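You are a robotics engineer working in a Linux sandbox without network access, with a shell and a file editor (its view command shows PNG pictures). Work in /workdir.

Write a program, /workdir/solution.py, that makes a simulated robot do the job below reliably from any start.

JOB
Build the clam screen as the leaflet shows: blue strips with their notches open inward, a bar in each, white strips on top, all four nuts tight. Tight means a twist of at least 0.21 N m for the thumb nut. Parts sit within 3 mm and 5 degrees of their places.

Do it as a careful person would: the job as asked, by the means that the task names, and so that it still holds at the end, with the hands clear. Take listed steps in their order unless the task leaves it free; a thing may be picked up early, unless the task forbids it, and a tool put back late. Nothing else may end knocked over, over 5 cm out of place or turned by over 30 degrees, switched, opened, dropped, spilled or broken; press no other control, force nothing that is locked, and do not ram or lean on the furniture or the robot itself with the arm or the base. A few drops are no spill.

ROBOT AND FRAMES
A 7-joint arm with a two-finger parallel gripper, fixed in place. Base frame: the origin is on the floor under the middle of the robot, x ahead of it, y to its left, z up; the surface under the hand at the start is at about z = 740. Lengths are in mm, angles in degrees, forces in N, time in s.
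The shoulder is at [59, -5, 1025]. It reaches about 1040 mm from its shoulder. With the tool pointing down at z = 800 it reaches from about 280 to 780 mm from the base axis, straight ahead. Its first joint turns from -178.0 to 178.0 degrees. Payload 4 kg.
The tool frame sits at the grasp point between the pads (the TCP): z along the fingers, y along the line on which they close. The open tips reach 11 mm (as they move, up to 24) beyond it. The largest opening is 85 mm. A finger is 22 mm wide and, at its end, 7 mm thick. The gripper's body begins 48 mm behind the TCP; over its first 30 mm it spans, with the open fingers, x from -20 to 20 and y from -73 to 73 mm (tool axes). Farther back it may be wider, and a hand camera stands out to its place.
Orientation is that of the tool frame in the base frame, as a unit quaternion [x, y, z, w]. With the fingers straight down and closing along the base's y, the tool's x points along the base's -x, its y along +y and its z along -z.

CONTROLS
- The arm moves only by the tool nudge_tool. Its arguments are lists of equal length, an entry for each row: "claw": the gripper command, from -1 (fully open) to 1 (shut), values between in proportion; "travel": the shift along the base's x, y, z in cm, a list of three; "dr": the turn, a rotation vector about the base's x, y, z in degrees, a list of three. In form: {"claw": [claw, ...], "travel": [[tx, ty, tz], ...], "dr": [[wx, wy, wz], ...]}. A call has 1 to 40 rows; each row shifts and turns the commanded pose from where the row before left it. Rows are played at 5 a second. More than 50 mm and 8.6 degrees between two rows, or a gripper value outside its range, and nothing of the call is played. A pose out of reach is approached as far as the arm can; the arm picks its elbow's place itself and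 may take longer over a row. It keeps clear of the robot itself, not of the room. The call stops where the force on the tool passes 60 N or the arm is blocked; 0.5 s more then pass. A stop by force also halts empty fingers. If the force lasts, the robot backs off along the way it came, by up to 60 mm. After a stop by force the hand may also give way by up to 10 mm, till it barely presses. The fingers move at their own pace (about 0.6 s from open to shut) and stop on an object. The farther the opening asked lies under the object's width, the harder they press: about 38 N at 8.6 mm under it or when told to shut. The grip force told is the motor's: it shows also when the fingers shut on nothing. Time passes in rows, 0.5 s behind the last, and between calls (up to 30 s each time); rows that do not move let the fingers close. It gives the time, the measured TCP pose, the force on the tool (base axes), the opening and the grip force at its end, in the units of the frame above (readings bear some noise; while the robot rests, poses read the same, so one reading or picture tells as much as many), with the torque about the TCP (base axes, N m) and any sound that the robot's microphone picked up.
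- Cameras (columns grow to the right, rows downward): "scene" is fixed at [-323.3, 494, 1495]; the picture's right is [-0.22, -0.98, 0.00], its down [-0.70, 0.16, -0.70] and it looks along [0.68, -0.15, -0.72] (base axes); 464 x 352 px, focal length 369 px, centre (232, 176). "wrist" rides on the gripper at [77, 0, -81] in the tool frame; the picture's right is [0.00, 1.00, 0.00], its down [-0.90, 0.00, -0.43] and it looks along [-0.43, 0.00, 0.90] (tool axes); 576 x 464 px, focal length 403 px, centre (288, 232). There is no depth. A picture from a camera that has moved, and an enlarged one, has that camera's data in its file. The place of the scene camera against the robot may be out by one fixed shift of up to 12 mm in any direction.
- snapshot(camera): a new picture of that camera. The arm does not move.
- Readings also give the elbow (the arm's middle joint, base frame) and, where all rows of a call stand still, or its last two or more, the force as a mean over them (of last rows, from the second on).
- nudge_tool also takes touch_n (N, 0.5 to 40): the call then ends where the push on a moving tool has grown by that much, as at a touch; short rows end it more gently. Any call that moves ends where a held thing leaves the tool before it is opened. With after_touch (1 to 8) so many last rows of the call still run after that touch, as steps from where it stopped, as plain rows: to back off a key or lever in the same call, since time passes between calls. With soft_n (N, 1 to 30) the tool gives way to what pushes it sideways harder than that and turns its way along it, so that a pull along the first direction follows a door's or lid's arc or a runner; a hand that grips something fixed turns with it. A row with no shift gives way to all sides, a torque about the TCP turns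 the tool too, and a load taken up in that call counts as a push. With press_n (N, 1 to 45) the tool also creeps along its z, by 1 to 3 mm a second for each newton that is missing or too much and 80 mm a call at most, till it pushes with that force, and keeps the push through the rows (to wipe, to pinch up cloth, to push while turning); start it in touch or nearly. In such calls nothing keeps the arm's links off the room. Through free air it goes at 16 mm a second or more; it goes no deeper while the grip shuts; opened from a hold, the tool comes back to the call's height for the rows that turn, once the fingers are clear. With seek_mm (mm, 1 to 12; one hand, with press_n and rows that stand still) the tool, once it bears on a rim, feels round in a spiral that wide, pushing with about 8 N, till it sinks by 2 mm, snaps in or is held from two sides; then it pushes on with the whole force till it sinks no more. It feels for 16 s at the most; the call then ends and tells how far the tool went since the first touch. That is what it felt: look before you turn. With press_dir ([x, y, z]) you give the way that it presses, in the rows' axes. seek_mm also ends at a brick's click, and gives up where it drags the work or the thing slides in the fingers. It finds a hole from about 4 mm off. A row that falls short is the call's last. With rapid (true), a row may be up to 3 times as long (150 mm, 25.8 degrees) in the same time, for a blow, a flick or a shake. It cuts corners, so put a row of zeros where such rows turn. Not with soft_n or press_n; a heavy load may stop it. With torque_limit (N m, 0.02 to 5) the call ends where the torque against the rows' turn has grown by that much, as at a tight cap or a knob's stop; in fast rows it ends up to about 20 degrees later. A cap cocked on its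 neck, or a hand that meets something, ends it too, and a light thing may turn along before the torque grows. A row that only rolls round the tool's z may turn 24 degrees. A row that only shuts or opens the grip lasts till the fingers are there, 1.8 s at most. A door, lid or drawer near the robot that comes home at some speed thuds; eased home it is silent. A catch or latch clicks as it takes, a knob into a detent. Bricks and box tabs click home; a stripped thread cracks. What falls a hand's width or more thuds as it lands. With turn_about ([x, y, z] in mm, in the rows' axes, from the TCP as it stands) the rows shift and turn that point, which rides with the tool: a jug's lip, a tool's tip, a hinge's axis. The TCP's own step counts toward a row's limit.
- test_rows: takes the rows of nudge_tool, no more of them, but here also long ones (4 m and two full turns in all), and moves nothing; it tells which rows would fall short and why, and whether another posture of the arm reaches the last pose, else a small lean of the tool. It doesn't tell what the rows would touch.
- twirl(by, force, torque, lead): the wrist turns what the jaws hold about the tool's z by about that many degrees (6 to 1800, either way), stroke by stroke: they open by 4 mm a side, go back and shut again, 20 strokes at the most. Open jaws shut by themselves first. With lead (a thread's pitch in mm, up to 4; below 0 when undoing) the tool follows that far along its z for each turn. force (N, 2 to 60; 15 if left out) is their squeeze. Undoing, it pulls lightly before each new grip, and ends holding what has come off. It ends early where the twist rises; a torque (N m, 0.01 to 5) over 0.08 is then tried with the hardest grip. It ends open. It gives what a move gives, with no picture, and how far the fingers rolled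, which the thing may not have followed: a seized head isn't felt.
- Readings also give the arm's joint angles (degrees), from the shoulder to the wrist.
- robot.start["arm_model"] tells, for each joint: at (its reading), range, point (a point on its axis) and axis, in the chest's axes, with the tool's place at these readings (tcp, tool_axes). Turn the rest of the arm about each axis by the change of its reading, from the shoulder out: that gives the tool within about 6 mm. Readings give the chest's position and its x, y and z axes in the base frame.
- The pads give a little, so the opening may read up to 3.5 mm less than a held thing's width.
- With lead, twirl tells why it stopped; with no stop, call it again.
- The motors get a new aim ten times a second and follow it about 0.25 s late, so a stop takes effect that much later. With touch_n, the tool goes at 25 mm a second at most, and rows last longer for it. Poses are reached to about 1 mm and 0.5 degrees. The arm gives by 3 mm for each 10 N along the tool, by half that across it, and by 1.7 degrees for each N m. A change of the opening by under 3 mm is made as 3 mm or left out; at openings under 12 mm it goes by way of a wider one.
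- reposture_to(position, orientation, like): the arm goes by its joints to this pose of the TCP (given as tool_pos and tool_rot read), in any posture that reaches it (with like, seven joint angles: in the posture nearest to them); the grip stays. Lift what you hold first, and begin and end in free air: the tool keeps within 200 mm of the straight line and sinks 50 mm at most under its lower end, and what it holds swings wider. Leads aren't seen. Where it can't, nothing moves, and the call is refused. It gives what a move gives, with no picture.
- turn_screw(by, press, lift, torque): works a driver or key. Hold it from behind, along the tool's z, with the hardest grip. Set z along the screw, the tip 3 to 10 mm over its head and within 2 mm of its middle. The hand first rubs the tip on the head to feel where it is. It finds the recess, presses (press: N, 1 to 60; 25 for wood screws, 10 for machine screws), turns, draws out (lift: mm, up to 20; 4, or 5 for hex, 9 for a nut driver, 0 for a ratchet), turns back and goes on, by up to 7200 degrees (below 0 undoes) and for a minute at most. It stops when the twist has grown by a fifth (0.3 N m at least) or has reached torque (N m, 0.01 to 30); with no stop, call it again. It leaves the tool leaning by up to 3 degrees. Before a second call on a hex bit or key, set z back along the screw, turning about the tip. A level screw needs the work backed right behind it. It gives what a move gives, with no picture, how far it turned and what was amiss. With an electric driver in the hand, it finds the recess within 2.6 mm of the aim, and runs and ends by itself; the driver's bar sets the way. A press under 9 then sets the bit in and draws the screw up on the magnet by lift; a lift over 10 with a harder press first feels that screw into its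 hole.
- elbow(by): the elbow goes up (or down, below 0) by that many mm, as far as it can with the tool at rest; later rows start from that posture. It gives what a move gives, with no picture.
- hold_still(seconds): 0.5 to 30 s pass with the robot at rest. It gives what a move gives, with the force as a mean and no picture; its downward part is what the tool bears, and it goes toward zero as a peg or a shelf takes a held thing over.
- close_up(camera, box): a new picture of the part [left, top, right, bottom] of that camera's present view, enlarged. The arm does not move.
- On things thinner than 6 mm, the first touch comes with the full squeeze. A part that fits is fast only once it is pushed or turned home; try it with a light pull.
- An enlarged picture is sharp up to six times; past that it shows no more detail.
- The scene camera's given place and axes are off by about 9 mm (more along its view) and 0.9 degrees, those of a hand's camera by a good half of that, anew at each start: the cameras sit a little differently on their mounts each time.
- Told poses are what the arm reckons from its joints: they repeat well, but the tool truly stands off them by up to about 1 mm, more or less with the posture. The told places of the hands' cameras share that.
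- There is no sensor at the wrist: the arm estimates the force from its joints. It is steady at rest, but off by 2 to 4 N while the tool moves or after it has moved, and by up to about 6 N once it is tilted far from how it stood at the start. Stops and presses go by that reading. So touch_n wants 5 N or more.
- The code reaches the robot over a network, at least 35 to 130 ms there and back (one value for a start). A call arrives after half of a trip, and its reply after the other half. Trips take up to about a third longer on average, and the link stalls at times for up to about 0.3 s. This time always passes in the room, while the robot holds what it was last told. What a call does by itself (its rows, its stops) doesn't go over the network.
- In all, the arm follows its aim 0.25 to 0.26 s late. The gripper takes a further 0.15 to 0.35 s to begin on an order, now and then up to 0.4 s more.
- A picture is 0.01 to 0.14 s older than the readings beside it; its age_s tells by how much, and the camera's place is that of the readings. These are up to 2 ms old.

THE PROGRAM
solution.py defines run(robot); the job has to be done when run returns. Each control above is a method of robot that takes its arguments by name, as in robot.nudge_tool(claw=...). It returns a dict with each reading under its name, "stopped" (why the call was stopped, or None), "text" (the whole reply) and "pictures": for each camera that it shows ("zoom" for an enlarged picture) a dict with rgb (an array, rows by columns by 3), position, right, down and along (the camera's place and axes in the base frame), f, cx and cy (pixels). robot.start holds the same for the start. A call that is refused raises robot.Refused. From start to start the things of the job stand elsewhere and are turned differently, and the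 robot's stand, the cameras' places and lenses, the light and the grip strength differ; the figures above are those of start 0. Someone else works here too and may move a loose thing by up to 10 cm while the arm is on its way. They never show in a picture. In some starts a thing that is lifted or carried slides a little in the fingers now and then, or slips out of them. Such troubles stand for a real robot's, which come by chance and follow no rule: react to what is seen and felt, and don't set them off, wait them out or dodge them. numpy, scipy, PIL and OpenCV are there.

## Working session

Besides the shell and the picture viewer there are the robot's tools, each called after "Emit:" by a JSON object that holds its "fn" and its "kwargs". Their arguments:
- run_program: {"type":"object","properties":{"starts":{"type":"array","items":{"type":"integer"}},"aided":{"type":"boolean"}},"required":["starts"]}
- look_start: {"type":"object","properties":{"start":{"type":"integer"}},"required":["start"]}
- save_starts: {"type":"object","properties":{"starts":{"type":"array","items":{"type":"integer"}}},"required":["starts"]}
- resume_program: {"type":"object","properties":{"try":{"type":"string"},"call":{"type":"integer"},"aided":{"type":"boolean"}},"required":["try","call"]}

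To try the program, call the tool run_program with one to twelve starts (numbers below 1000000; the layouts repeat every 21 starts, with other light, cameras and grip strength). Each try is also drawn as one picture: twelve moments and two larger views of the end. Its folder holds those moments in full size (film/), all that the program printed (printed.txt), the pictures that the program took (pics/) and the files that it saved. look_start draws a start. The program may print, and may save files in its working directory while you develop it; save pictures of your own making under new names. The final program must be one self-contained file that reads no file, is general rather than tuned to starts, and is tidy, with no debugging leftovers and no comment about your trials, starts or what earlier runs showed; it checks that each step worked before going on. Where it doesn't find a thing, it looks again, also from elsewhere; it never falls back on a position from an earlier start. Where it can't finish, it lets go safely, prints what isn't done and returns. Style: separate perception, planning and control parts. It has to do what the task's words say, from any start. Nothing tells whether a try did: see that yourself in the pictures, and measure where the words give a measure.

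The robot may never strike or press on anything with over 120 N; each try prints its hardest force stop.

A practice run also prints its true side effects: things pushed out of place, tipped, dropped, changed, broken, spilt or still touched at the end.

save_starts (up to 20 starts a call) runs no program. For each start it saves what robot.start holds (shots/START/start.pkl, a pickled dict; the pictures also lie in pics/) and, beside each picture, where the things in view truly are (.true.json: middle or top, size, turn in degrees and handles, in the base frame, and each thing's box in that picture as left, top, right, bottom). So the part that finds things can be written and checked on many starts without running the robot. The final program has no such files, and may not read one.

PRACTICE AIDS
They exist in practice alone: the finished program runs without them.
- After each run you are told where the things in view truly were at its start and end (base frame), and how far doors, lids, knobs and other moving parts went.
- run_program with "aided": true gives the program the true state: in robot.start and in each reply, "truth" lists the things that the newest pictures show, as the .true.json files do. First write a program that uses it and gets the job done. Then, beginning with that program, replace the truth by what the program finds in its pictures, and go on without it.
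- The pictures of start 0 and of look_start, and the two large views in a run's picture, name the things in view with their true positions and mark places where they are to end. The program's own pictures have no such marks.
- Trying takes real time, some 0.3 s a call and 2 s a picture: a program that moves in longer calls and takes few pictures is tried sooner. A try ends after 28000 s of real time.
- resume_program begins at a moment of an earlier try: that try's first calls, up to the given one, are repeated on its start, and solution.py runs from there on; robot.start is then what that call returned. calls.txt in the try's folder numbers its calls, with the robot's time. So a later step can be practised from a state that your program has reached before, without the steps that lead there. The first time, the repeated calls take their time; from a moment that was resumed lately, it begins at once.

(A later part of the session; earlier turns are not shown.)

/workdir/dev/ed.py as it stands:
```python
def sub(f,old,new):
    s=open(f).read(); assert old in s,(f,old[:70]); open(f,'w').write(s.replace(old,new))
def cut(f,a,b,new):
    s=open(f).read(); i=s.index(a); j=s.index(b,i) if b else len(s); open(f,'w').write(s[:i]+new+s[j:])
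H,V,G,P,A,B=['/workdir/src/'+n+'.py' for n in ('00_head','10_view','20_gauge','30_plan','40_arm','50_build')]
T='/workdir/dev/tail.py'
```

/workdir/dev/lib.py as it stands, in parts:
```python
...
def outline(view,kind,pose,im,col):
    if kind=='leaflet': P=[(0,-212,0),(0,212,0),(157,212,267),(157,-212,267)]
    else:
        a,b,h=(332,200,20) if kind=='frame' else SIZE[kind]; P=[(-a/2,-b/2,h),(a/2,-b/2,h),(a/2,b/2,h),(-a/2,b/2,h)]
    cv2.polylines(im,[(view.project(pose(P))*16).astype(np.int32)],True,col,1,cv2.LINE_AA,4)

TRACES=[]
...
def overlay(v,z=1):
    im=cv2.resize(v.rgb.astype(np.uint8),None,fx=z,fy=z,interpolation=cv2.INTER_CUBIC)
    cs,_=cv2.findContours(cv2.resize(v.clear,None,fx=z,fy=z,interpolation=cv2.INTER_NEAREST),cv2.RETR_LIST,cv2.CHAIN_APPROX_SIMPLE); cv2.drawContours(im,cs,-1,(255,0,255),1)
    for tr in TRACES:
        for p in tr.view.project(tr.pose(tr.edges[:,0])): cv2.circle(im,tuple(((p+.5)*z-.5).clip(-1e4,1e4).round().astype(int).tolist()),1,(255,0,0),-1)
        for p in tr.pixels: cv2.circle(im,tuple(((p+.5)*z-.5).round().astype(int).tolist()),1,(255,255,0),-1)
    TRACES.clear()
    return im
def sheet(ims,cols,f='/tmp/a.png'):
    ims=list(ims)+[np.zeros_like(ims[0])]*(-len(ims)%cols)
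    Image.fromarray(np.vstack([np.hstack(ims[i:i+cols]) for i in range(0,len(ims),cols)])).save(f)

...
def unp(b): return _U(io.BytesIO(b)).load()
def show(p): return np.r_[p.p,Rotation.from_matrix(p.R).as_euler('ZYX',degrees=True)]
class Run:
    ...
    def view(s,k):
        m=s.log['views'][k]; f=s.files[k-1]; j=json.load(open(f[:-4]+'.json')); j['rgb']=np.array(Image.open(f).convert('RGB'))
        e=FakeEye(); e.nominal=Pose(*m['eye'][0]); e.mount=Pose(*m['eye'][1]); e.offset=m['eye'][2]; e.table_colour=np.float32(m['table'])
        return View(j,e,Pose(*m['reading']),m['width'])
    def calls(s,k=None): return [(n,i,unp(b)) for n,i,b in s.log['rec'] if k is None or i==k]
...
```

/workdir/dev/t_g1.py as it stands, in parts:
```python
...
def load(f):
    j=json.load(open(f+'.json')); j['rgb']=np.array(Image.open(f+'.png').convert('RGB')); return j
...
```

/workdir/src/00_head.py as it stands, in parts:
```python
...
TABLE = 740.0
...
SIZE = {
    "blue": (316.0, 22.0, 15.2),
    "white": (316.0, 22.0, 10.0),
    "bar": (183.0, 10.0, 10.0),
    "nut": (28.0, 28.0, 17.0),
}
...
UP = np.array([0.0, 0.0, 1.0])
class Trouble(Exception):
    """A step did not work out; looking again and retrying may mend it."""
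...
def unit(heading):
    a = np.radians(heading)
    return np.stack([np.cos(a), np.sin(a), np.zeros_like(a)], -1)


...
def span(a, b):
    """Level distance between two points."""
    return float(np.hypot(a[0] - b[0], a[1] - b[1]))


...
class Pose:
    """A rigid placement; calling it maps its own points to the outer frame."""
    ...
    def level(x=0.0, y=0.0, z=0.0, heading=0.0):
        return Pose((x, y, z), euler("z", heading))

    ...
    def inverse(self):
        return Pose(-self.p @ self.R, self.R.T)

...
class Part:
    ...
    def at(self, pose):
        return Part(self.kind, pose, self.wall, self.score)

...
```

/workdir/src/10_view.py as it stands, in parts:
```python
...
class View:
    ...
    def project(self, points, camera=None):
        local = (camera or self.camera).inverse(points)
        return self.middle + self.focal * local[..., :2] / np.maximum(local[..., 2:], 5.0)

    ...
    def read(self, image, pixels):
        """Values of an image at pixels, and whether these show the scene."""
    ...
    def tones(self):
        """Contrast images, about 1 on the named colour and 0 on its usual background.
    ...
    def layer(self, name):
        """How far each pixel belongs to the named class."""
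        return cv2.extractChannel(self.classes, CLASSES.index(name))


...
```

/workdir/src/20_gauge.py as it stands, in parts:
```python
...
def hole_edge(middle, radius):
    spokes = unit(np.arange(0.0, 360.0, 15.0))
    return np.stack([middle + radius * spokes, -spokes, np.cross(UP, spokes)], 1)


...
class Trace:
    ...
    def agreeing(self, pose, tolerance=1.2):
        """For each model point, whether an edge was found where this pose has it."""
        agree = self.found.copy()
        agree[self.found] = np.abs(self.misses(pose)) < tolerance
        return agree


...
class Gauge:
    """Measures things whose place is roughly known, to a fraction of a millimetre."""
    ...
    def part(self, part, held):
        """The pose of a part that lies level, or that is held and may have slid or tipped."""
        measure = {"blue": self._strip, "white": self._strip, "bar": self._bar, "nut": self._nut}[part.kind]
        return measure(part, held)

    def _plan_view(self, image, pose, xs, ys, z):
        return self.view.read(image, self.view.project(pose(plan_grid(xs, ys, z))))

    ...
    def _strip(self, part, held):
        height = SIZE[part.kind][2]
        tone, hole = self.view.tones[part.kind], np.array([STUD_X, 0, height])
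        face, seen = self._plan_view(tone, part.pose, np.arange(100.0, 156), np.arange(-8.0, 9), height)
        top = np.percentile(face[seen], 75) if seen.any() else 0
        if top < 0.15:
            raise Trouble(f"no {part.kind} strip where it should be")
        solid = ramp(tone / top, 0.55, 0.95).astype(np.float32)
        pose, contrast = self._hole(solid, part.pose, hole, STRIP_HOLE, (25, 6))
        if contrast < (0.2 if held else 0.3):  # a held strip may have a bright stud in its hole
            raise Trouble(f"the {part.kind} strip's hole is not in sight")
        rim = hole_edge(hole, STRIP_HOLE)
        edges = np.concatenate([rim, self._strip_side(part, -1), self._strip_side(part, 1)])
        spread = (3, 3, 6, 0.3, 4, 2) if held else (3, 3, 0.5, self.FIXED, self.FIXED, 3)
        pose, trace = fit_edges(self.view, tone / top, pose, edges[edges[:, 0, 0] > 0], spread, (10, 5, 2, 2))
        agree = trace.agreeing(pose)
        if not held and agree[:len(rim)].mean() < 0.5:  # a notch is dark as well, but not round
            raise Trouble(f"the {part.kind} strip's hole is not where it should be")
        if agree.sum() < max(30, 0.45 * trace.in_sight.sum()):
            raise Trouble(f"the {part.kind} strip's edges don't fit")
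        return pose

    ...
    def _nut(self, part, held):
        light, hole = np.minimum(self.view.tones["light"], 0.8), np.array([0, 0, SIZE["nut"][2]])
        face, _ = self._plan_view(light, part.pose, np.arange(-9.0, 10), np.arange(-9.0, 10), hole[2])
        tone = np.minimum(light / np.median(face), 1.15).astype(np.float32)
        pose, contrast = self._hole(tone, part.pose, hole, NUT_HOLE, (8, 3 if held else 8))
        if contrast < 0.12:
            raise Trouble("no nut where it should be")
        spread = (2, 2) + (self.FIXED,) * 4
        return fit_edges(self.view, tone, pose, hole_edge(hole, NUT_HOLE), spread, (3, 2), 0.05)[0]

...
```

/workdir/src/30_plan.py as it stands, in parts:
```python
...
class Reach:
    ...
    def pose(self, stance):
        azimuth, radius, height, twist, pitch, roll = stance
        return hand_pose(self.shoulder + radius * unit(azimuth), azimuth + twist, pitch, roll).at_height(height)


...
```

```bash
cd /workdir && python3 - <<'E'
import sys; sys.path.insert(0,'dev')
from ed import *
sub(G,'''        if not held and agree[:len(rim)].mean() < 0.5:  # a notch is dark as well, but not round
            raise Trouble(f"the {part.kind} strip's hole is not where it should be")
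''','''        if part.kind == "blue" and not held and agree[:len(rim)].mean() < 0.55:  # a notch is as dark, but not round
            raise Trouble("the blue strip's hole is not where it should be")
''')
E
cat > dev/t_shift.py <<'E'
import sys; sys.path.insert(0,'dev')
from lib import *
from multiprocessing import Pool
def one(d):
    r=Run(d); out=[]; rng=np.random.default_rng(1)
    for n,i,b in r.log['rec']:
        if n!='part': continue
        a,k=unp(b)
        if k['held']: continue
        v=r.view(i); p=a[0]
        try: true=Gauge(v).part(p,False)
        except Trouble: continue
        for _ in range(6):
            ang=rng.uniform(0,360) if rng.random()<.6 else rng.choice([0,180]); dist=rng.uniform(12,100); turn=rng.uniform(-12,12)*(rng.random()<.5)
            q=p.at(p.pose@Pose.level(*(dist*unit(ang))[:2],0,turn))
            try: m=Gauge(v).part(q,False)
            except Trouble: m=None
            out.append((d,i,p.kind,round(ang),round(dist),round(turn),None if m is None else show(true.inverse@m)[[0,1,3]]))
    return out
ds=sorted(f.split('/')[-2] for a in sys.argv[1:] for f in glob.glob(f'/workdir/runs/{a}*/log.pkl'))
with Pool(2) as p: R=sum(p.map(one,ds),[])
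pickle.dump(R,open('/tmp/shift.pkl','wb'))
for kind in SIZE:
    S=[r for r in R if r[2]==kind]; Pp=[r for r in S if r[6] is not None]; W=[r for r in Pp if np.abs(r[6][:2]).max()>2]
    print(kind,len(S),'pass',len(Pp),'elsewhere',len(W))
    for w in W[:25]: print('   ',w)
E
time python3 dev/t_shift.py 05 2>&1 | grep -v Warn | tail -90
```

```text
blue 456 pass 10 elsewhere 1
    ('054_start7012', 28, 'blue', 302, 57, 0, array([  9.98, -41.14,  -1.11]))
white 450 pass 10 elsewhere 0
bar 1446 pass 207 elsewhere 99
    ('050_start2027', 39, 'bar', 113, 40, 0, array([ 3.06, 30.24, -0.06]))
    ('050_start2027', 43, 'bar', 106, 87, 0, array([-5.27, 90.95,  0.41]))
    ('050_start2027', 59, 'bar', 297, 17, 0, array([-21.92, -10.16,   0.35]))
    ('050_start3001', 49, 'bar', 141, 32, 8, array([-28.48,  29.55,   0.69]))
    ('050_start3001', 61, 'bar', 43, 44, 0, array([ 2.89, 29.55,  0.27]))
    ('050_start3001', 61, 'bar', 95, 37, 0, array([-25.21,  38.28,   0.72]))
    ('050_start3001', 65, 'bar', 297, 17, 0, array([-21.76,  -9.57,  -0.01]))
    ('050_start3008', 40, 'bar', 113, 40, 0, array([ 3.13, 30.35, -0.05]))
    ('050_start3008', 56, 'bar', 43, 44, 0, array([ 3.05, 29.55,  0.22]))
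    ('050_start3008', 56, 'bar', 95, 37, 0, array([-25.19,  37.83,   0.47]))
    ('050_start3050', 40, 'bar', 113, 40, 0, array([ 3.2 , 30.47, -0.03]))
    ('050_start3050', 44, 'bar', 106, 87, 0, array([-5.26, 91.44, -0.09]))
    ('050_start3050', 48, 'bar', 134, 54, -9, array([-29.34,  34.08,  -3.33]))
    ('050_start4206', 45, 'bar', 231, 46, 0, array([ -3.06, -30.62,   0.13]))
    ('050_start4206', 53, 'bar', 69, 59, 0, array([ 1.08, 60.11,  0.21]))
    ('050_start4206', 53, 'bar', 43, 44, 0, array([-1.73, 29.97,  0.09]))
    ('050_start4206', 53, 'bar', 95, 37, 0, array([-1.73, 29.97,  0.08]))
    ('050_start4206', 57, 'bar', 315, 49, 0, array([  1.3 , -30.49,   0.06]))
    ('050_start4209', 39, 'bar', 113, 40, 0, array([ 3.39, 30.17, -0.11]))
    ('050_start4209', 43, 'bar', 141, 32, 8, array([-26.77,  28.83,   1.46]))
    ('050_start4209', 55, 'bar', 43, 44, 0, array([ 3.05, 29.57,  0.3 ]))
    ('050_start4209', 55, 'bar', 95, 37, 0, array([-22.9 ,  35.3 ,   3.55]))
    ('050_start4213', 39, 'bar', 113, 40, 0, array([-1.31, 30.45, -0.15]))
    ('050_start4213', 47, 'bar', 231, 46, 0, array([ -2.93, -30.06,   0.13]))
    ('050_start4213', 55, 'bar', 43, 44, 0, array([ 2.89, 29.28,  0.62]))
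nut 1878 pass 338 elsewhere 335
    ('050_start2027', 77, 'nut', 0, 29, -1, array([37.96,  1.83, -0.55]))
    ('050_start2027', 77, 'nut', 180, 34, -10, array([-28.18,  -0.64,  -9.59]))
    ('050_start2027', 79, 'nut', 180, 69, 0, array([-75.74,   0.41,  -0.  ]))
    ('050_start2027', 81, 'nut', 49, 61, 2, array([29.64, 49.66,  1.77]))
    ('050_start2027', 81, 'nut', 0, 40, 0, array([35.56, -7.98, -0.  ]))
    ('050_start2027', 83, 'nut', 180, 26, 5, array([-35.74,   0.05,   5.29]))
    ('050_start2027', 83, 'nut', 95, 14, 0, array([-3.08,  9.65,  0.  ]))
    ('050_start2027', 85, 'nut', 59, 39, 1, array([16.29, 37.12,  0.77]))
    ('050_start2027', 85, 'nut', 0, 30, 0, array([38.09, -0.76, -0.  ]))
    ('050_start2027', 85, 'nut', 180, 24, 0, array([-33.97,   4.86,  -0.  ]))
    ('050_start2027', 85, 'nut', 9, 27, 6, array([31.63, -4.81,  5.99]))
    ('050_start2027', 85, 'nut', 92, 78, -3, array([-7.67, 78.61, -3.38]))
    ('050_start2027', 87, 'nut', 215, 56, 0, array([-55.46, -21.19,   0.  ]))
    ('050_start2027', 89, 'nut', 34, 92, 6, array([75.16, 44.86,  6.12]))
    ('050_start2027', 89, 'nut', 26, 19, -10, array([ 22.49,  10.47, -10.34]))
    ('050_start3001', 88, 'nut', 196, 50, 0, array([-39.33, -12.09,  -0.  ]))
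    ('050_start3001', 88, 'nut', 0, 29, -1, array([28.62, -5.02, -0.55]))
    ('050_start3001', 90, 'nut', 180, 69, 0, array([-78.12,  -1.86,  -0.  ]))
    ('050_start3001', 92, 'nut', 180, 61, 0, array([-63.94,   4.6 ,  -0.  ]))
    ('050_start3001', 92, 'nut', 180, 27, 10, array([-20.51,  -7.19,   9.97]))
    ('050_start3001', 94, 'nut', 95, 14, 0, array([-2.83,  9.87,  0.  ]))
    ('050_start3001', 101, 'nut', 320, 77, -2, array([ 48.45, -59.3 ,  -2.21]))
    ('050_start3001', 101, 'nut', 314, 24, 0, array([15.49, -7.63, -0.  ]))
    ('050_start3001', 103, 'nut', 26, 19, -10, array([ 14.9 ,   3.46, -10.34]))
    ('050_start3008', 78, 'nut', 0, 29, -1, array([36.18,  6.53, -0.55]))
real	0m16.441s
user	0m29.133s
sys	0m0.529s
```

```bash
cd /workdir && cat > dev/t_nutrim.py <<'E'
import sys; sys.path.insert(0,'dev')
from lib import *
from multiprocessing import Pool
def measure(v,p,held):
    g=Gauge(v)
    try: pose=g.part(p,held)
    except Trouble: return None
    tr=TRACES[0]
    ring=pose(np.vstack([r*unit(np.arange(0,360.,15))+17*UP for r in (6,8,10)]))
    grey,seen=v.read(v.tones['grey'],v.project(ring)); light,_=v.read(v.tones['light'],v.project(ring)); dark,_=v.read(v.layer('dark'),v.project(ring))
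    if not seen.any(): return pose,(tr.agreeing(pose).sum(),0,0,0,0)
    return pose,(tr.agreeing(pose).sum(),grey[seen].mean(),np.median(light[seen]),dark[seen].mean(),seen.mean())
def one(d):
    r=Run(d); out=[]; rng=np.random.default_rng(1)
    for n,i,b in r.log['rec']:
        if n!='part': continue
        a,k=unp(b); p=a[0]
        if p.kind!='nut': continue
        v=r.view(i); t=measure(v,p,k['held'])
        tag='held' if k['held'] else 'stud' if p.pose.p[2]>TABLE+30 else 'lying'
        out.append((d,i,tag,t and t[1]))
        if k['held'] or not t: continue
        for _ in range(8):
            ang=rng.uniform(0,360); dist=rng.uniform(12,100)
            m=measure(v,p.at(p.pose@Pose(dist*unit(ang))),False)
            if m and span(m[0].p,t[0].p)<2: continue
            out.append((d,i,'false '+tag,m and m[1]))
    return out
ds=sorted(f.split('/')[-2] for a in sys.argv[1:] for f in glob.glob(f'/workdir/runs/{a}*/log.pkl'))
with Pool(2) as p: R=sum(p.map(one,ds),[])
pickle.dump(R,open('/tmp/nutrim.pkl','wb'))
for tag in sorted({r[2] for r in R}):
    S=[r for r in R if r[2]==tag]; M=np.array([r[3] for r in S if r[3]],float); print(tag,len(S),len(M))
    for j,nm in enumerate(('rim','grey','light','dark','seen')): print('    ',nm,np.percentile(M[:,j],[0,1,5,25,50,75,95,99,100]))
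E
time python3 dev/t_nutrim.py 0 2>&1 | grep -v Warn | tail -40
```

```text
multiprocessing.pool.RemoteTraceback: 
"""
Traceback (most recent call last):
  File "/workdir/dev/t_nutrim.py", line 19, in one
    v=r.view(i); t=measure(v,p,k['held'])
  File "/workdir/dev/lib.py", line 49, in view
    m=s.log['views'][k]; f=s.files[k-1]; j=json.load(open(f[:-4]+'.json')); j['rgb']=np.array(Image.open(f).convert('RGB'))
                           ~~~~~~~^^^^^
IndexError: list index out of range
"""

The above exception was the direct cause of the following exception:

Traceback (most recent call last):
  File "/workdir/dev/t_nutrim.py", line 30, in <module>
    with Pool(2) as p: R=sum(p.map(one,ds),[])
                             ~~~~~^^^^^^^^
IndexError: list index out of range
real	0m9.716s
user	0m13.508s
sys	0m0.334s
```

```bash
cd /workdir && time python3 dev/t_nutrim.py 05 2>&1 | grep -v Warn | tail -40
```

```text
false lying 1566 239
     rim [ 4.    5.    6.    7.    8.    8.   13.1  22.86 24.  ]
     grey [0.   0.02 0.36 0.49 0.5  0.51 0.82 1.   1.  ]
     light [0.25 0.31 0.39 0.44 0.49 0.56 0.87 1.01 1.17]
     dark [0.   0.02 0.11 0.49 0.5  0.5  0.74 1.   1.  ]
     seen [0.65 0.65 0.9  1.   1.   1.   1.   1.   1.  ]
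false stud 904 206
     rim [ 3.    5.    6.    7.    8.   10.   13.   14.95 17.  ]
     grey [0.15 0.17 0.21 0.5  0.57 0.67 0.88 0.97 1.  ]
     light [0.36 0.4  0.42 0.48 0.63 0.78 0.95 1.37 1.57]
     dark [0.03 0.05 0.12 0.19 0.34 0.53 0.62 0.68 0.77]
     seen [0.65 0.67 0.69 1.   1.   1.   1.   1.   1.  ]
held 154 154
     rim [10. 15. 17. 24. 24. 24. 24. 24. 24.]
     grey [0.99 1.   1.   1.   1.   1.   1.   1.   1.  ]
     light [0.22 0.25 0.27 0.29 0.31 0.32 0.36 0.39 0.4 ]
     dark [0.99 1.   1.   1.   1.   1.   1.   1.   1.  ]
     seen [0.83 0.92 0.92 0.94 0.96 0.99 1.   1.   1.  ]
lying 202 197
     rim [10. 10. 15. 21. 24. 24. 24. 24. 24.]
     grey [0.39 0.43 1.   1.   1.   1.   1.   1.   1.  ]
     light [0.31 0.32 0.33 0.37 0.39 0.41 0.44 0.49 0.55]
     dark [0.39 0.41 1.   1.   1.   1.   1.   1.   1.  ]
     seen [1. 1. 1. 1. 1. 1. 1. 1. 1.]
stud 116 116
     rim [14.   14.15 16.75 22.   24.   24.   24.   24.   24.  ]
     grey [1. 1. 1. 1. 1. 1. 1. 1. 1.]
     light [0.34 0.35 0.37 0.38 0.4  0.42 0.45 0.48 0.51]
     dark [1. 1. 1. 1. 1. 1. 1. 1. 1.]
     seen [1. 1. 1. 1. 1. 1. 1. 1. 1.]
real	0m9.595s
user	0m17.774s
sys	0m0.304s
```

```bash
cd /workdir && python3 - <<'E'
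import sys; sys.path.insert(0,'dev')
from ed import *
sub(G,'''        if contrast < 0.12:
            raise Trouble("no nut where it should be")
''','''        dark, seen = self.view.read(self.view.layer("dark"), self.view.project(pose(hole_edge(hole, 8)[:, 0])))
        if contrast < 0.12 or dark[seen].sum() < 0.8 * seen.sum():
            raise Trouble("no nut where it should be")
''')
E
python3 dev/t_nutrim.py 05 2>&1 | grep -v Warn | grep -E -A1 "^[a-z]"; python3 dev/t_shift.py 05 2>&1 | grep -v Warn | grep -v "'bar'"; python3 - <<'E'
import pickle,numpy as np
R=pickle.load(open('/tmp/shift.pkl','rb'))
W=[r for r in R if r[2]=='bar' and r[6] is not None and (abs(r[6][0])>7 or abs((r[6][1]+15)%30.2-15)>2)]
print(len(W))
for w in W: print(w)
E
```

```text
false lying 1526 10
     rim [ 4.    4.36  5.8   8.   12.   22.   24.   24.   24.  ]
--
false stud 904 0
Traceback (most recent call last):
blue 456 pass 10 elsewhere 1
    ('054_start7012', 28, 'blue', 302, 57, 0, array([  9.98, -41.14,  -1.11]))
white 450 pass 10 elsewhere 0
bar 1446 pass 207 elsewhere 99
nut 1848 pass 11 elsewhere 8
    ('050_start4206', 24, 'nut', 180, 57, 0, array([-56.69,   8.42,  -0.  ]))
    ('050_start4229', 91, 'nut', 320, 77, -2, array([ 66.57, -40.49,  -2.21]))
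    ('052_start6012', 23, 'nut', 180, 54, -5, array([-63.22,   9.72,  -5.42]))
    ('052_start6012', 23, 'nut', 180, 75, 8, array([-70.76,  10.41,   8.05]))
    ('052_start6012', 118, 'nut', 180, 88, 0, array([-88.86,  10.38,   0.  ]))
    ('052_start6012', 120, 'nut', 160, 22, 0, array([-19.65,   0.62,  -0.  ]))
    ('054_start7009', 86, 'nut', 180, 69, 0, array([-68.45,   8.04,  -0.  ]))
    ('054_start7020', 100, 'nut', 0, 12, 0, array([ 2.16, -0.26,  0.  ]))
36
('050_start2027', 59, 'bar', 297, 17, 0, array([-21.91521133, -10.16014657,   0.34658402]))
('050_start3001', 49, 'bar', 141, 32, 8, array([-28.47924329,  29.54661368,   0.69048152]))
('050_start3001', 61, 'bar', 95, 37, 0, array([-25.20710124,  38.27840281,   0.71984298]))
('050_start3001', 65, 'bar', 297, 17, 0, array([-2.17585153e+01, -9.56750749e+00, -1.05649092e-02]))
('050_start3008', 56, 'bar', 95, 37, 0, array([-25.18784511,  37.82827488,   0.46897237]))
('050_start3050', 48, 'bar', 134, 54, -9, array([-29.3362555 ,  34.07777794,  -3.33171128]))
('050_start4209', 43, 'bar', 141, 32, 8, array([-26.76559884,  28.82545207,   1.45808233]))
('050_start4209', 55, 'bar', 95, 37, 0, array([-22.89636209,  35.30067175,   3.55495247]))
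('050_start4213', 55, 'bar', 95, 37, 0, array([-22.77526983,  38.11636116,   0.90855216]))
('050_start4229', 38, 'bar', 180, 26, -3, array([-24.14762353,  -9.43025499,  -1.03041419]))
('050_start4229', 58, 'bar', 95, 37, 0, array([-23.95921978,  36.24878068,   0.18099019]))
('050_start4229', 62, 'bar', 297, 17, 0, array([-27.39087573,  -9.45168988,   0.12412119]))
('052_start6007', 60, 'bar', 297, 17, 0, array([-23.33843951,  -9.85466965,   0.18607665]))
('052_start6007', 60, 'bar', 180, 22, -1, array([-23.32849585,  -9.85249608,   0.18656091]))
('052_start6009', 55, 'bar', 95, 37, 0, array([-24.40801382,  38.5458823 ,   0.71062515]))
('052_start6012', 43, 'bar', 231, 46, 0, array([-23.928642  , -38.87540733,   0.47829644]))
('052_start6012', 61, 'bar', 201, 56, 0, array([-2.35375041e+01, -9.74087473e+00,  1.78413112e-02]))
('052_start6013', 60, 'bar', 297, 17, 0, array([-23.20905349,  -9.5831405 ,   0.04077927]))
('052_start6023', 47, 'bar', 141, 32, 8, array([-28.77885992,  29.63409471,   0.68073172]))
('052_start6023', 59, 'bar', 95, 37, 0, array([-24.69840373,  37.27981711,   0.08755956]))
('052_start6024', 38, 'bar', 180, 26, -3, array([-25.86093382,  -9.57035597,  -0.06806542]))
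('054_start6010', 39, 'bar', 180, 26, -3, array([-25.96936032,  -9.94469858,   0.0340432 ]))
('054_start6010', 63, 'bar', 297, 17, 0, array([-23.48889508,  -9.90272722,   0.21081615]))
('054_start7003', 46, 'bar', 141, 32, 8, array([-26.83832547,  29.148009  ,   1.30552852]))
('054_start7003', 54, 'bar', 258, 36, -9, array([-21.84257615, -32.90695971,  -5.77101749]))
('054_start7003', 58, 'bar', 95, 37, 0, array([-22.70792135,  37.67960023,   1.1733997 ]))
('054_start7009', 61, 'bar', 297, 17, 0, array([-25.40071106,  -9.78944753,   0.25074303]))
('054_start7009', 61, 'bar', 180, 22, -1, array([-25.4010497 ,  -9.78870115,   0.24653344]))
('054_start7011', 59, 'bar', 297, 17, 0, array([-23.00248707,  -9.22821599,  -0.12878853]))
('054_start7011', 59, 'bar', 180, 22, -1, array([-23.00534447,  -9.20739631,  -0.14813468]))
('054_start7013', 60, 'bar', 95, 37, 0, array([-22.88384865,  36.59085113,   2.80572783]))
('054_start7018', 37, 'bar', 180, 26, -3, array([-23.6659305 ,  -9.67338436,  -0.83065059]))
('054_start7018', 61, 'bar', 297, 17, 0, array([-23.31161034,  -9.4712174 ,  -0.06092816]))
('054_start7018', 61, 'bar', 180, 22, -1, array([-23.31021683,  -9.46517744,  -0.07501953]))
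('054_start7019', 44, 'bar', 141, 32, 8, array([-29.3825862 ,  29.40131795,   1.0062326 ]))
('054_start7020', 54, 'bar', 95, 37, 0, array([-22.59648672,  38.78237627,   0.59283895]))
```

```bash
cd /workdir && sed -i 's/^    for j,nm in enumerate((.rim.,.grey/    for j,nm in enumerate(() if not len(M) else ("rim","grey/; s/"grey'"'"'/"grey"/' dev/t_nutrim.py && python3 dev/t_nutrim.py 05 2>&1 | grep -E "^[a-zA-Z]"; grep -h "TROUBLE" runs/0[45]*/log.txt | sed 's/.*TROUBLE//; s/pic[0-9]*//' | sort | uniq -c | sort -rn | head -30; cat > dev/t_barshine.py <<'E'
import sys; sys.path.insert(0,'dev')
from lib import *
from multiprocessing import Pool
def feats(v,pose):
    g=Gauge(v); xs=np.arange(-85.,86,2); ys=np.arange(-5,5.1,.5)
    w,s=g._plan_view(v.layer('white'),pose,xs,ys,5); l,_=g._plan_view(v.tones['light'],pose,xs,ys[3:-3],5); d,_=g._plan_view(v.layer('dark'),pose,xs,ys[3:-3],5)
    ok=s.all(1)
    if not ok.any(): return (0,0,0,0)
    return ok.sum(),np.median(w.max(1)[ok]),np.median(l.max(1)[ok]),np.median(d.min(1)[ok])
def one(d):
    r=Run(d); out=[]; rng=np.random.default_rng(1)
    for n,i,b in r.log['rec']:
        if n!='part': continue
        a,k=unp(b); p=a[0]
        if k['held'] or p.kind!='bar': continue
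        v=r.view(i)
        try: true=Gauge(v).part(p,False)
        except Trouble: continue
        out.append((d,i,'true',feats(v,true)))
        for _ in range(20):
            q=p.at(p.pose@Pose((rng.uniform(-40,10),rng.uniform(-50,50),0)))
            try: m=Gauge(v).part(q,False)
            except Trouble: continue
            x,y=(true.inverse@m).p[:2]
            if abs((y+15)%30.2-15)>3: out.append((d,i,'false',feats(v,m)))
    return out
ds=sorted(f.split('/')[-2] for a in sys.argv[1:] for f in glob.glob(f'/workdir/runs/{a}*/log.pkl'))
with Pool(2) as p: R=sum(p.map(one,ds),[])
for tag in ('true','false'):
    M=np.array([r[3] for r in R if r[2]==tag],float); print(tag,len(M))
    for j,nm in enumerate(('rows','white','light','dark') if len(M) else ()): print('    ',nm,np.percentile(M[:,j],[0,1,5,25,50,75,95,99,100]))
print(sorted([(round(float(r[3][2]),2),r[0],r[1]) for r in R if r[2]=='true'])[:6])
E
python3 dev/t_barshine.py 05 2>&1 | grep -v Warn
```

```text
false lying 1526 10
false stud 904 0
held 154 154
lying 202 192
stud 116 116
    143  fit  test drop
     54  find  a nut part lies askew
     34  grab  missed the fallen bar part
     27  frame  the frame is not where it was
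     23  grasp  found no way to take the nut
     23  find  a bar part lies askew
     16  grab  missed the fallen nut part
     10  line_up  the part slipped out of the fingers
      9  fetch  the blue part lies awkwardly
      8  grab  missed the fallen blue part
      6  part  no nut where it should be
      5  seat_bar  the bar didn't drop into its notches
      5  part  no blue strip where it should be
      5  grasp  found no way to take the bar
      4  part  no white strip where it should be
      4  close_on  missed the bar part
      3  grab  the part slipped out of the fingers
      3  find  a blue part lies askew
      2  set_down  the part slipped out of the fingers
      2  part  no bar end where it should be
      2  fetch  the bar part lies awkwardly
      1  tighten  the arm fell short of its goal
      1  spot_frame  can't find the frame
      1  seat_strip  the strip didn't pass over both studs
      1  part  the white strip's hole is not in sight
      1  part  the blue strip's hole is not in sight
      1  look_for  the arm was stopped: stopped in row 7: the arm was blocked (arm near the robot's body); the commanded pose is now the measured one
      1  k pic69 the part slipped out of the fingers
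      1  k pic68 the part slipped out of the fingers
      1  k pic47 the part slipped out of the fingers
true 241
     rows [49.  62.2 70.  77.  83.  86.  86.  86.  86. ]
     white [0.   0.   0.03 0.41 0.77 1.   1.   1.   1.  ]
     light [0.97 0.99 1.06 1.17 1.28 1.46 2.09 2.36 2.42]
     dark [0. 0. 0. 0. 0. 0. 0. 0. 0.]
false 389
     rows [14.   15.76 17.   21.   23.   33.   50.   61.   86.  ]
     white [0.   0.   0.   0.   0.   0.   0.85 1.   1.  ]
     light [0.62 0.62 0.65 0.71 0.77 0.81 0.91 1.32 1.77]
     dark [0.   0.   0.1  0.48 0.7  0.93 1.   1.   1.  ]
[(0.97, '050_start4209', 55), (0.97, '050_start4213', 55), (0.99, '052_start6024', 58), (0.99, '052_start6026', 47), (1.0, '050_start4209', 51), (1.01, '052_start6026', 59)]
```

```bash
cd /workdir && sed -i "s/l,_=g._plan_view(v.tones\['light'\],pose,xs,ys\[3:-3\],5)/l,_=g._plan_view(v.tones['light']*v.tones['grey'],pose,xs,ys,5)/" dev/t_barshine.py && python3 dev/t_barshine.py 05 2>&1 | grep -v Warn; python3 - <<'E'
import pickle,subprocess
R=pickle.load(open('/tmp/nutrim.pkl','rb'))
for r in R:
    if r[2]=='lying' and not r[3]:
        print(r[:2]); L=open(f'/workdir/runs/{r[0]}/log.txt').read().split('\n')
        i=[k for k,l in enumerate(L) if f'part pic{r[1]} ' in l][0]
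        for l in L[i:i+7]:
            if 'part' in l or 'TROUBLE' in l: print('    ',l[:150])
E
grep -n "shines" src/*.py
```

```text
true 241
     rows [49.  62.2 70.  77.  83.  86.  86.  86.  86. ]
     white [0.   0.   0.03 0.41 0.77 1.   1.   1.   1.  ]
     light [0.97 0.99 1.06 1.17 1.28 1.46 2.09 2.36 2.42]
     dark [0. 0. 0. 0. 0. 0. 0. 0. 0.]
false 389
     rows [14.   15.76 17.   21.   23.   33.   50.   61.   86.  ]
     white [0.   0.   0.   0.   0.   0.   0.85 1.   1.  ]
     light [0.6  0.6  0.63 0.68 0.76 0.8  1.37 1.82 1.95]
     dark [0.   0.   0.1  0.48 0.7  0.93 1.   1.   1.  ]
[(0.97, '050_start4209', 55), (0.97, '050_start4213', 55), (0.99, '052_start6024', 58), (0.99, '052_start6026', 47), (1.0, '050_start4209', 51), (1.01, '052_start6026', 59)]
('050_start3001', 98)
      1177.4 c434      !! TROUBLE part pic98 no nut where it should be
('050_start4206', 21)
       117.0 c70       !! TROUBLE part pic21 no nut where it should be
('051_start139', 111)
       705.7 c439      = part pic111 [358.93 484.55 740.    60.    -0.    -0.  ]
       707.0 c441      = part pic112 [358.84 484.84 740.    60.    -0.    -0.  ]
       710.5 c443     !! TROUBLE close_on pic112 missed the nut part
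       710.5 c443  > recover missed the nut part 
('051_start139', 112)
       707.0 c441      = part pic112 [358.84 484.84 740.    60.    -0.    -0.  ]
       710.5 c443     !! TROUBLE close_on pic112 missed the nut part
       710.5 c443  > recover missed the nut part 
('051_start139', 115)
       722.7 c453      = part pic115 [356.84 498.28 740.    30.     0.     0.  ]
       724.0 c455      = part pic116 [362.39 502.22 740.    30.    -0.    -0.  ]
       725.3 c457      = part pic117 [363.54 501.46 740.    30.     0.     0.  ]
('051_start139', 116)
       724.0 c455      = part pic116 [362.39 502.22 740.    30.    -0.    -0.  ]
       725.3 c457      = part pic117 [363.54 501.46 740.    30.     0.     0.  ]
('051_start139', 117)
       725.3 c457      = part pic117 [363.54 501.46 740.    30.     0.     0.  ]
('054_start7003', 95)
      1066.8 c421      !! TROUBLE part pic95 no nut where it should be
('054_start7018', 87)
       673.6 c381      !! TROUBLE part pic87 no nut where it should be
('054_start7020', 19)
       107.4 c60       !! TROUBLE part pic19 no nut where it should be
src/20_gauge.py:219:    def shines(self, bar):
src/20_gauge.py:465:            return part if any(Gauge(view).shines(part) for view in views) else None
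```

```bash
cd /workdir && python3 - <<'E'
import sys; sys.path.insert(0,'dev')
from lib import *
r=Run('051_start139'); ims=[]
for i in (110,111,114,115,116,117):
    v=r.view(i)
    for n,k,(a,kw) in r.calls(i):
        if n=='part':
            try: Gauge(v).part(a[0],False)
            except Trouble as e: print(i,e)
    im=overlay(v)
    for n,k,(a,kw) in r.calls(i):
        if n=='part': outline(v,'nut',a[0].pose,im,(255,0,0))
    ims.append(im)
sheet(ims,3)
E
awk '$1>724 && $1<735' runs/051_start139/log.txt | cut -c1-170
```

```text
111 no nut where it should be
115 no nut where it should be
116 no nut where it should be
117 no nut where it should be
  725.3 c456      . nudge 3  [362.3, 502.0, 793.8] F [-0.1, -0.7, 0.9] w 44.1 q [61, 52, 4, 74, -4, 55, -26]   
  725.3 c457      = part pic117 [363.54 501.46 740.    30.     0.     0.  ]
  727.1 c458      . nudge 5 {'touch_n': 8.0} [363.1, 501.1, 767.5] F [1.2, -1.1, 0.9] w 44.1 q [61, 54, 4, 75, -4, 52, -26]   
  728.8 c459      . nudge 1  [363.6, 501.6, 767.8] F [0.4, -1.1, -0.2] w 26.0 q [61, 54, 4, 74, -4, 52, -26]   
  730.4 c460     . nudge 5  [363.5, 501.8, 791.7] F [-1.0, 0.3, -1.6] w 26.0 q [61, 52, 4, 74, -4, 55, -26]   
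  731.8 c461   . nudge 4  [423.5, 449.5, 845.7] F [-1.7, -0.4, 0.0] w 39.9 q [53, 47, 4, 74, -3, 60, -18]   
  733.0 c462   . nudge 1  [424.2, 449.0, 845.5] F [-1.5, -0.8, 0.0] w 0.0 q [53, 47, 4, 74, -3, 60, -18]   
  733.0 c462   EXP drop nut 3
  733.0 c462  !! TROUBLE fit pic117 test drop
  733.0 c462  > recover test drop 
  733.0 c462  > fit 2
  733.0 c462   > find_frame 
  733.0 c462    > spot_frame 
```

View /tmp/a.png

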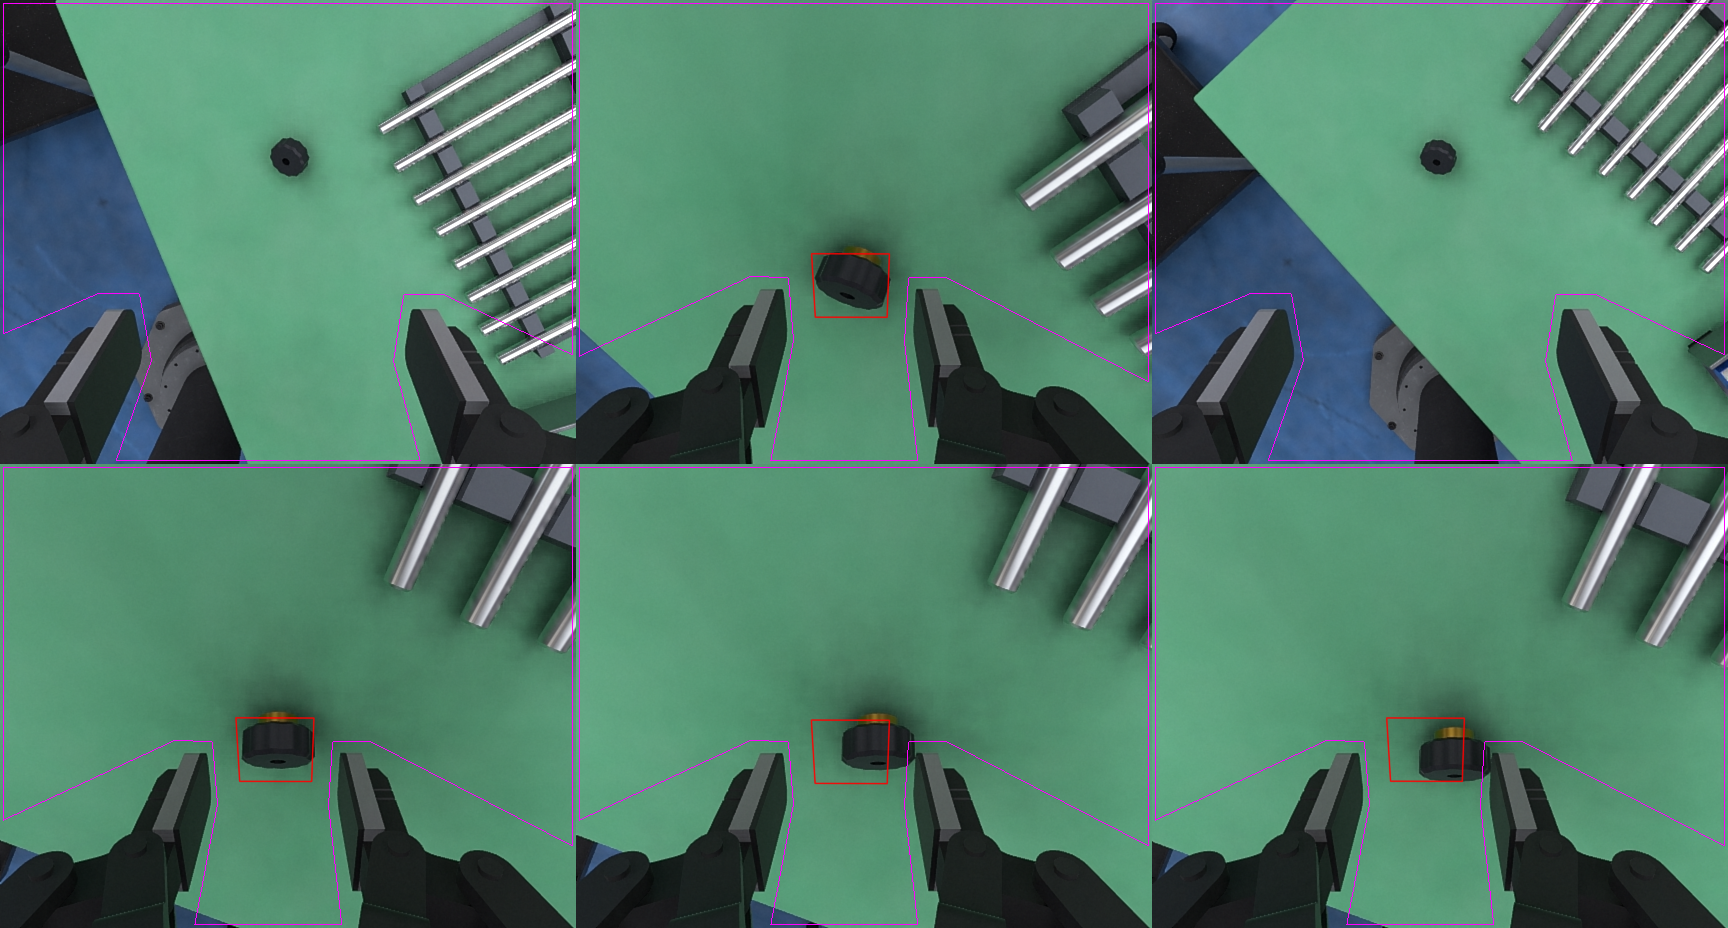

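```bash
cd /workdir && grep -n "failed_picks\|def misses_on\|def can_take" src/*.py; sed -n '/    def easiest/,/    def righting_grasp/p' src/30_plan.py; sed -n '/    def note_parts/,$p' src/20_gauge.py
```

```text
src/30_plan.py:160:        self.failed_picks = []
src/30_plan.py:272:    def can_take(self, part, seat):
src/30_plan.py:399:    def misses_on(self, part):
src/30_plan.py:401:        return sum(part.box.distance(np.r_[failed.p[:2], part.axis[:, 2].mean()]) < 12 for failed in self.failed_picks)
src/30_plan.py:406:                   for failed in self.failed_picks if span(tool.p, failed.p) < 18)
src/50_build.py:224:            self.planner.failed_picks.append(grasp.part.pose @ grasp.pick)
src/50_build.py:329:        self.planner.failed_picks.clear()
src/50_build.py:349:        self.planner.failed_picks.append(tool)
    def easiest(self, parts, seat):
        parts = [part for part in parts if self.misses_on(part) < 2] or parts
        try:
            return self.grasp(parts, seat)[0]
        except Trouble:
            return min(parts, key=lambda part: abs(span(part.pose.p, self.reach.shoulder) - 500))

    def tool_on(self, part, pitch, roll, opening):
        """The tool in a part's axes: the tips low on it, and its hole or end in the camera's sight."""
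        hand = hand_pose((0, 0, 0), 0, pitch, roll)
        tip = hand((0, 0, fingertip(SIZE[part.kind][1])))
        lowest = hand(finger_points(opening))[:, 2].min()
        floor = 1.5 - (RACK_LIFT if part.pose.p[2] > TABLE + 1 and part.kind == "bar" else 0)
        z = max(TIP_HEIGHT[part.kind] - tip[2] - (part.kind == "nut") * 0.15 * abs(pitch), floor - lowest)
        pad = hand((0, 0, (z - SIZE[part.kind][2] * 0.6) / -hand.R[2, 2]))
        if part.kind == "nut":
            return hand.moved((-pad[0], -pad[1], z))
        farthest = 26.0 if part.kind == "bar" else 95.0
        x = min(self.sighting(part, hand.at_height(z)).p[0], farthest - pad[0])
        return hand.moved((x, -pad[1], z))

    def sighting(self, part, tool):
        """The tool shifted along a part until the part's hole or end is well inside the picture."""
        if part.kind not in MARKS:
            return tool
        mark_x, mark_z = MARKS[part.kind]
        camera = tool @ self.eye.mount
        ray = camera.R @ (0, -0.42, 1)
        return tool.moved((mark_x - camera.p[0] - ray[0] * (camera.p[2] - mark_z) / -ray[2], 0, 0))

    def grasp(self, parts, seat=None):
        """The easiest way to take one of these parts such that it can then go to this seat."""
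        kind, options = parts[0].kind, []
        turns = range(0, 360, 30) if kind == "nut" else (0, 180)
        for pitch in PITCHES:
            hold = self.tool_on(parts[0], pitch, 0, OPENINGS[kind][0])
            ways = [(self._seat_effort(way, hold), way) for way in map(seat.turned, turns)] if seat else [(0, None)]
            for part, turn, roll in itertools.product(parts, turns, ROLLS[kind]):
                turned = part.turned(turn)
                cost, way = min((item for item in ways if not (seat and turned.wall) or item[1].wall == turned.wall),
                                key=lambda item: item[0])
                if cost < np.inf:
                    tool = turned.pose @ self.tool_on(part, pitch, roll, OPENINGS[kind][0])
                    cost += (abs(pitch) / 7) ** 1.5 / 2 + abs(roll) / (10 if kind == "bar" else 2.5)
                    cost += self.reach.effort_over(tool) + 4 * (1 - part.score) + self._doubt(tool)
                    options.append((cost, part, turned, pitch, roll, way))
        for margin in (3.0, 1.0):
            for _, part, turned, pitch, roll, way in cheapest_first(options)[:120]:
                for opening in OPENINGS[kind]:
                    pick = self.tool_on(part, pitch, roll, opening)
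                    sight = self.sighting(part, pick.moved(HOVER * UP))
                    tools = [turned.pose @ tool for tool in (pick, pick.moved(8 * UP), pick.moved(HOVER * UP), sight)]
                    if self.clearance(tools, opening, but=part) > margin and not self.pinches_frame(tools[0], opening):
                        return part, Grasp(turned, sight, pick, squared(kind, pick), opening, way)
        raise Trouble(f"found no way to take the {kind}")

    def rough_grasp(self, part):
        """The tool pose and opening for taking a strip or bar that lies anyhow."""
        kind, options = part.kind, []
        for pitch, roll, opening in itertools.product(PITCHES + (-32, 32), ROLLS[kind], OPENINGS[kind]):
            hold = self.tool_on(part, pitch, roll, opening)
            for turn, shift in itertools.product((0, 180), np.linspace(-0.42, 0.42, 13) * SIZE[kind][0]):
                tool = part.turned(turn).pose @ hold.moved((shift - hold.p[0], 0, 0))
                options.append((abs(pitch) / 10 + abs(roll) / 5 + (shift / 60) ** 2, tool, opening))
        return self._roomiest(options)

    def righting_grasp(self, nut):
    def note_parts(self, view):
        """Renews the loose parts from a view; returns those that lie wholly within it."""
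        uncovered, whole = view.without(self.covers), []
        self.loose = [part for part in self.loose if not uncovered.shows(part.outline(4))]
        for part in (part for kind in SIZE for part in self.parts_in(view, kind)):
            twins = [other for other in self.of_kind(part.kind) if same_place(part.kind, other.pose, part.pose)]
            shown = view.shows(part.outline(4))
            if shown or all(part.score > twin.score for twin in twins):
                self.loose = [other for other in self.loose if other not in twins] + [part]
                whole += [part] * shown
        return whole

    def _stranger_chart(self, view, kind):
        known = [part for part in self.loose + self.covers + self.decoys if part.kind == kind]
        return Chart(view.without(known + bare_steel(self.frame) * (kind == "bar")), self.inset, FALLEN)

    def stranger_in(self, view, kind, near=None, within=None):
        """A part of this kind that is none of the known ones, as it would lie if level; None if there is none."""
        chart = self._stranger_chart(view, kind)
        parts = [Part(kind, pose, 0, score) for lift in (0, 18, 36)
                 for score, pose in chart.find(kind, near, within, lift)]
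        return max(filter(self._plausible, parts), key=lambda part: part.score, default=None)

    def locate(self, first, views):
        """How a stranger in the first view really lies; None if it is only a decoy, such as a piece of the rack."""
        if first.kind == "nut":
            finds = [first] + [self.stranger_in(view, "nut", first.pose.p, 20) for view in views[1:]]
            sightings = [(view, nut) for view, nut in zip(views, finds) if nut]
            return nut_lie(sightings) if any(nut.score > 0.76 for _, nut in sightings) else None
        part = fit_in_space(first, [self._stranger_chart(view, first.kind) for view in views])
        if part.axis[:, 2].min() < TABLE - 8:
            return None
        if part.kind == "bar":
            return part if any(Gauge(view).shines(part) for view in views) else None
        return notches_leftward(views[1:], part) if part.kind == "blue" else part

    def lying_flat(self, views, part):
        """The loose part that this one is, if it is seen to lie flat on the table; the first view is from above."""
        slack = {"white": 9, "nut": 7}.get(part.kind, 4)
        for other in (other for view in views for other in self.parts_in(view, part.kind)):
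            lift = (part.axis - other.axis)[:, 2].mean()
            if span(other.pose.p, part.pose.p) < 12 and part.pose.tilt < 4 and lift < slack:
                other.wall = Gauge(views[0]).wall_side(other.pose) if other.kind == "blue" else 0
                return other
        return None

    def _is_rail(self, part):
        """Whether a find is one of the frame's rails, which shine like a white strip in bright light."""
        x, y, _ = np.abs(self.frame.inverse(part.pose.p))
        return part.kind == "white" and x < 60 and abs(y - STUD_Y) < 20

    def _plausible(self, part):
        """Whether a find lies on the table with its middle half, and not behind the leaflet."""
        x, y, _ = self.leaflet.inverse(part.pose.p)
        on_table = self.inset((part.pose.p + part.axis) / 2).min() > TEMPLATES[part.kind].inset
        return on_table and (x < 0 or abs(y) > LEAFLET_HALF + 0.2 * x)
```

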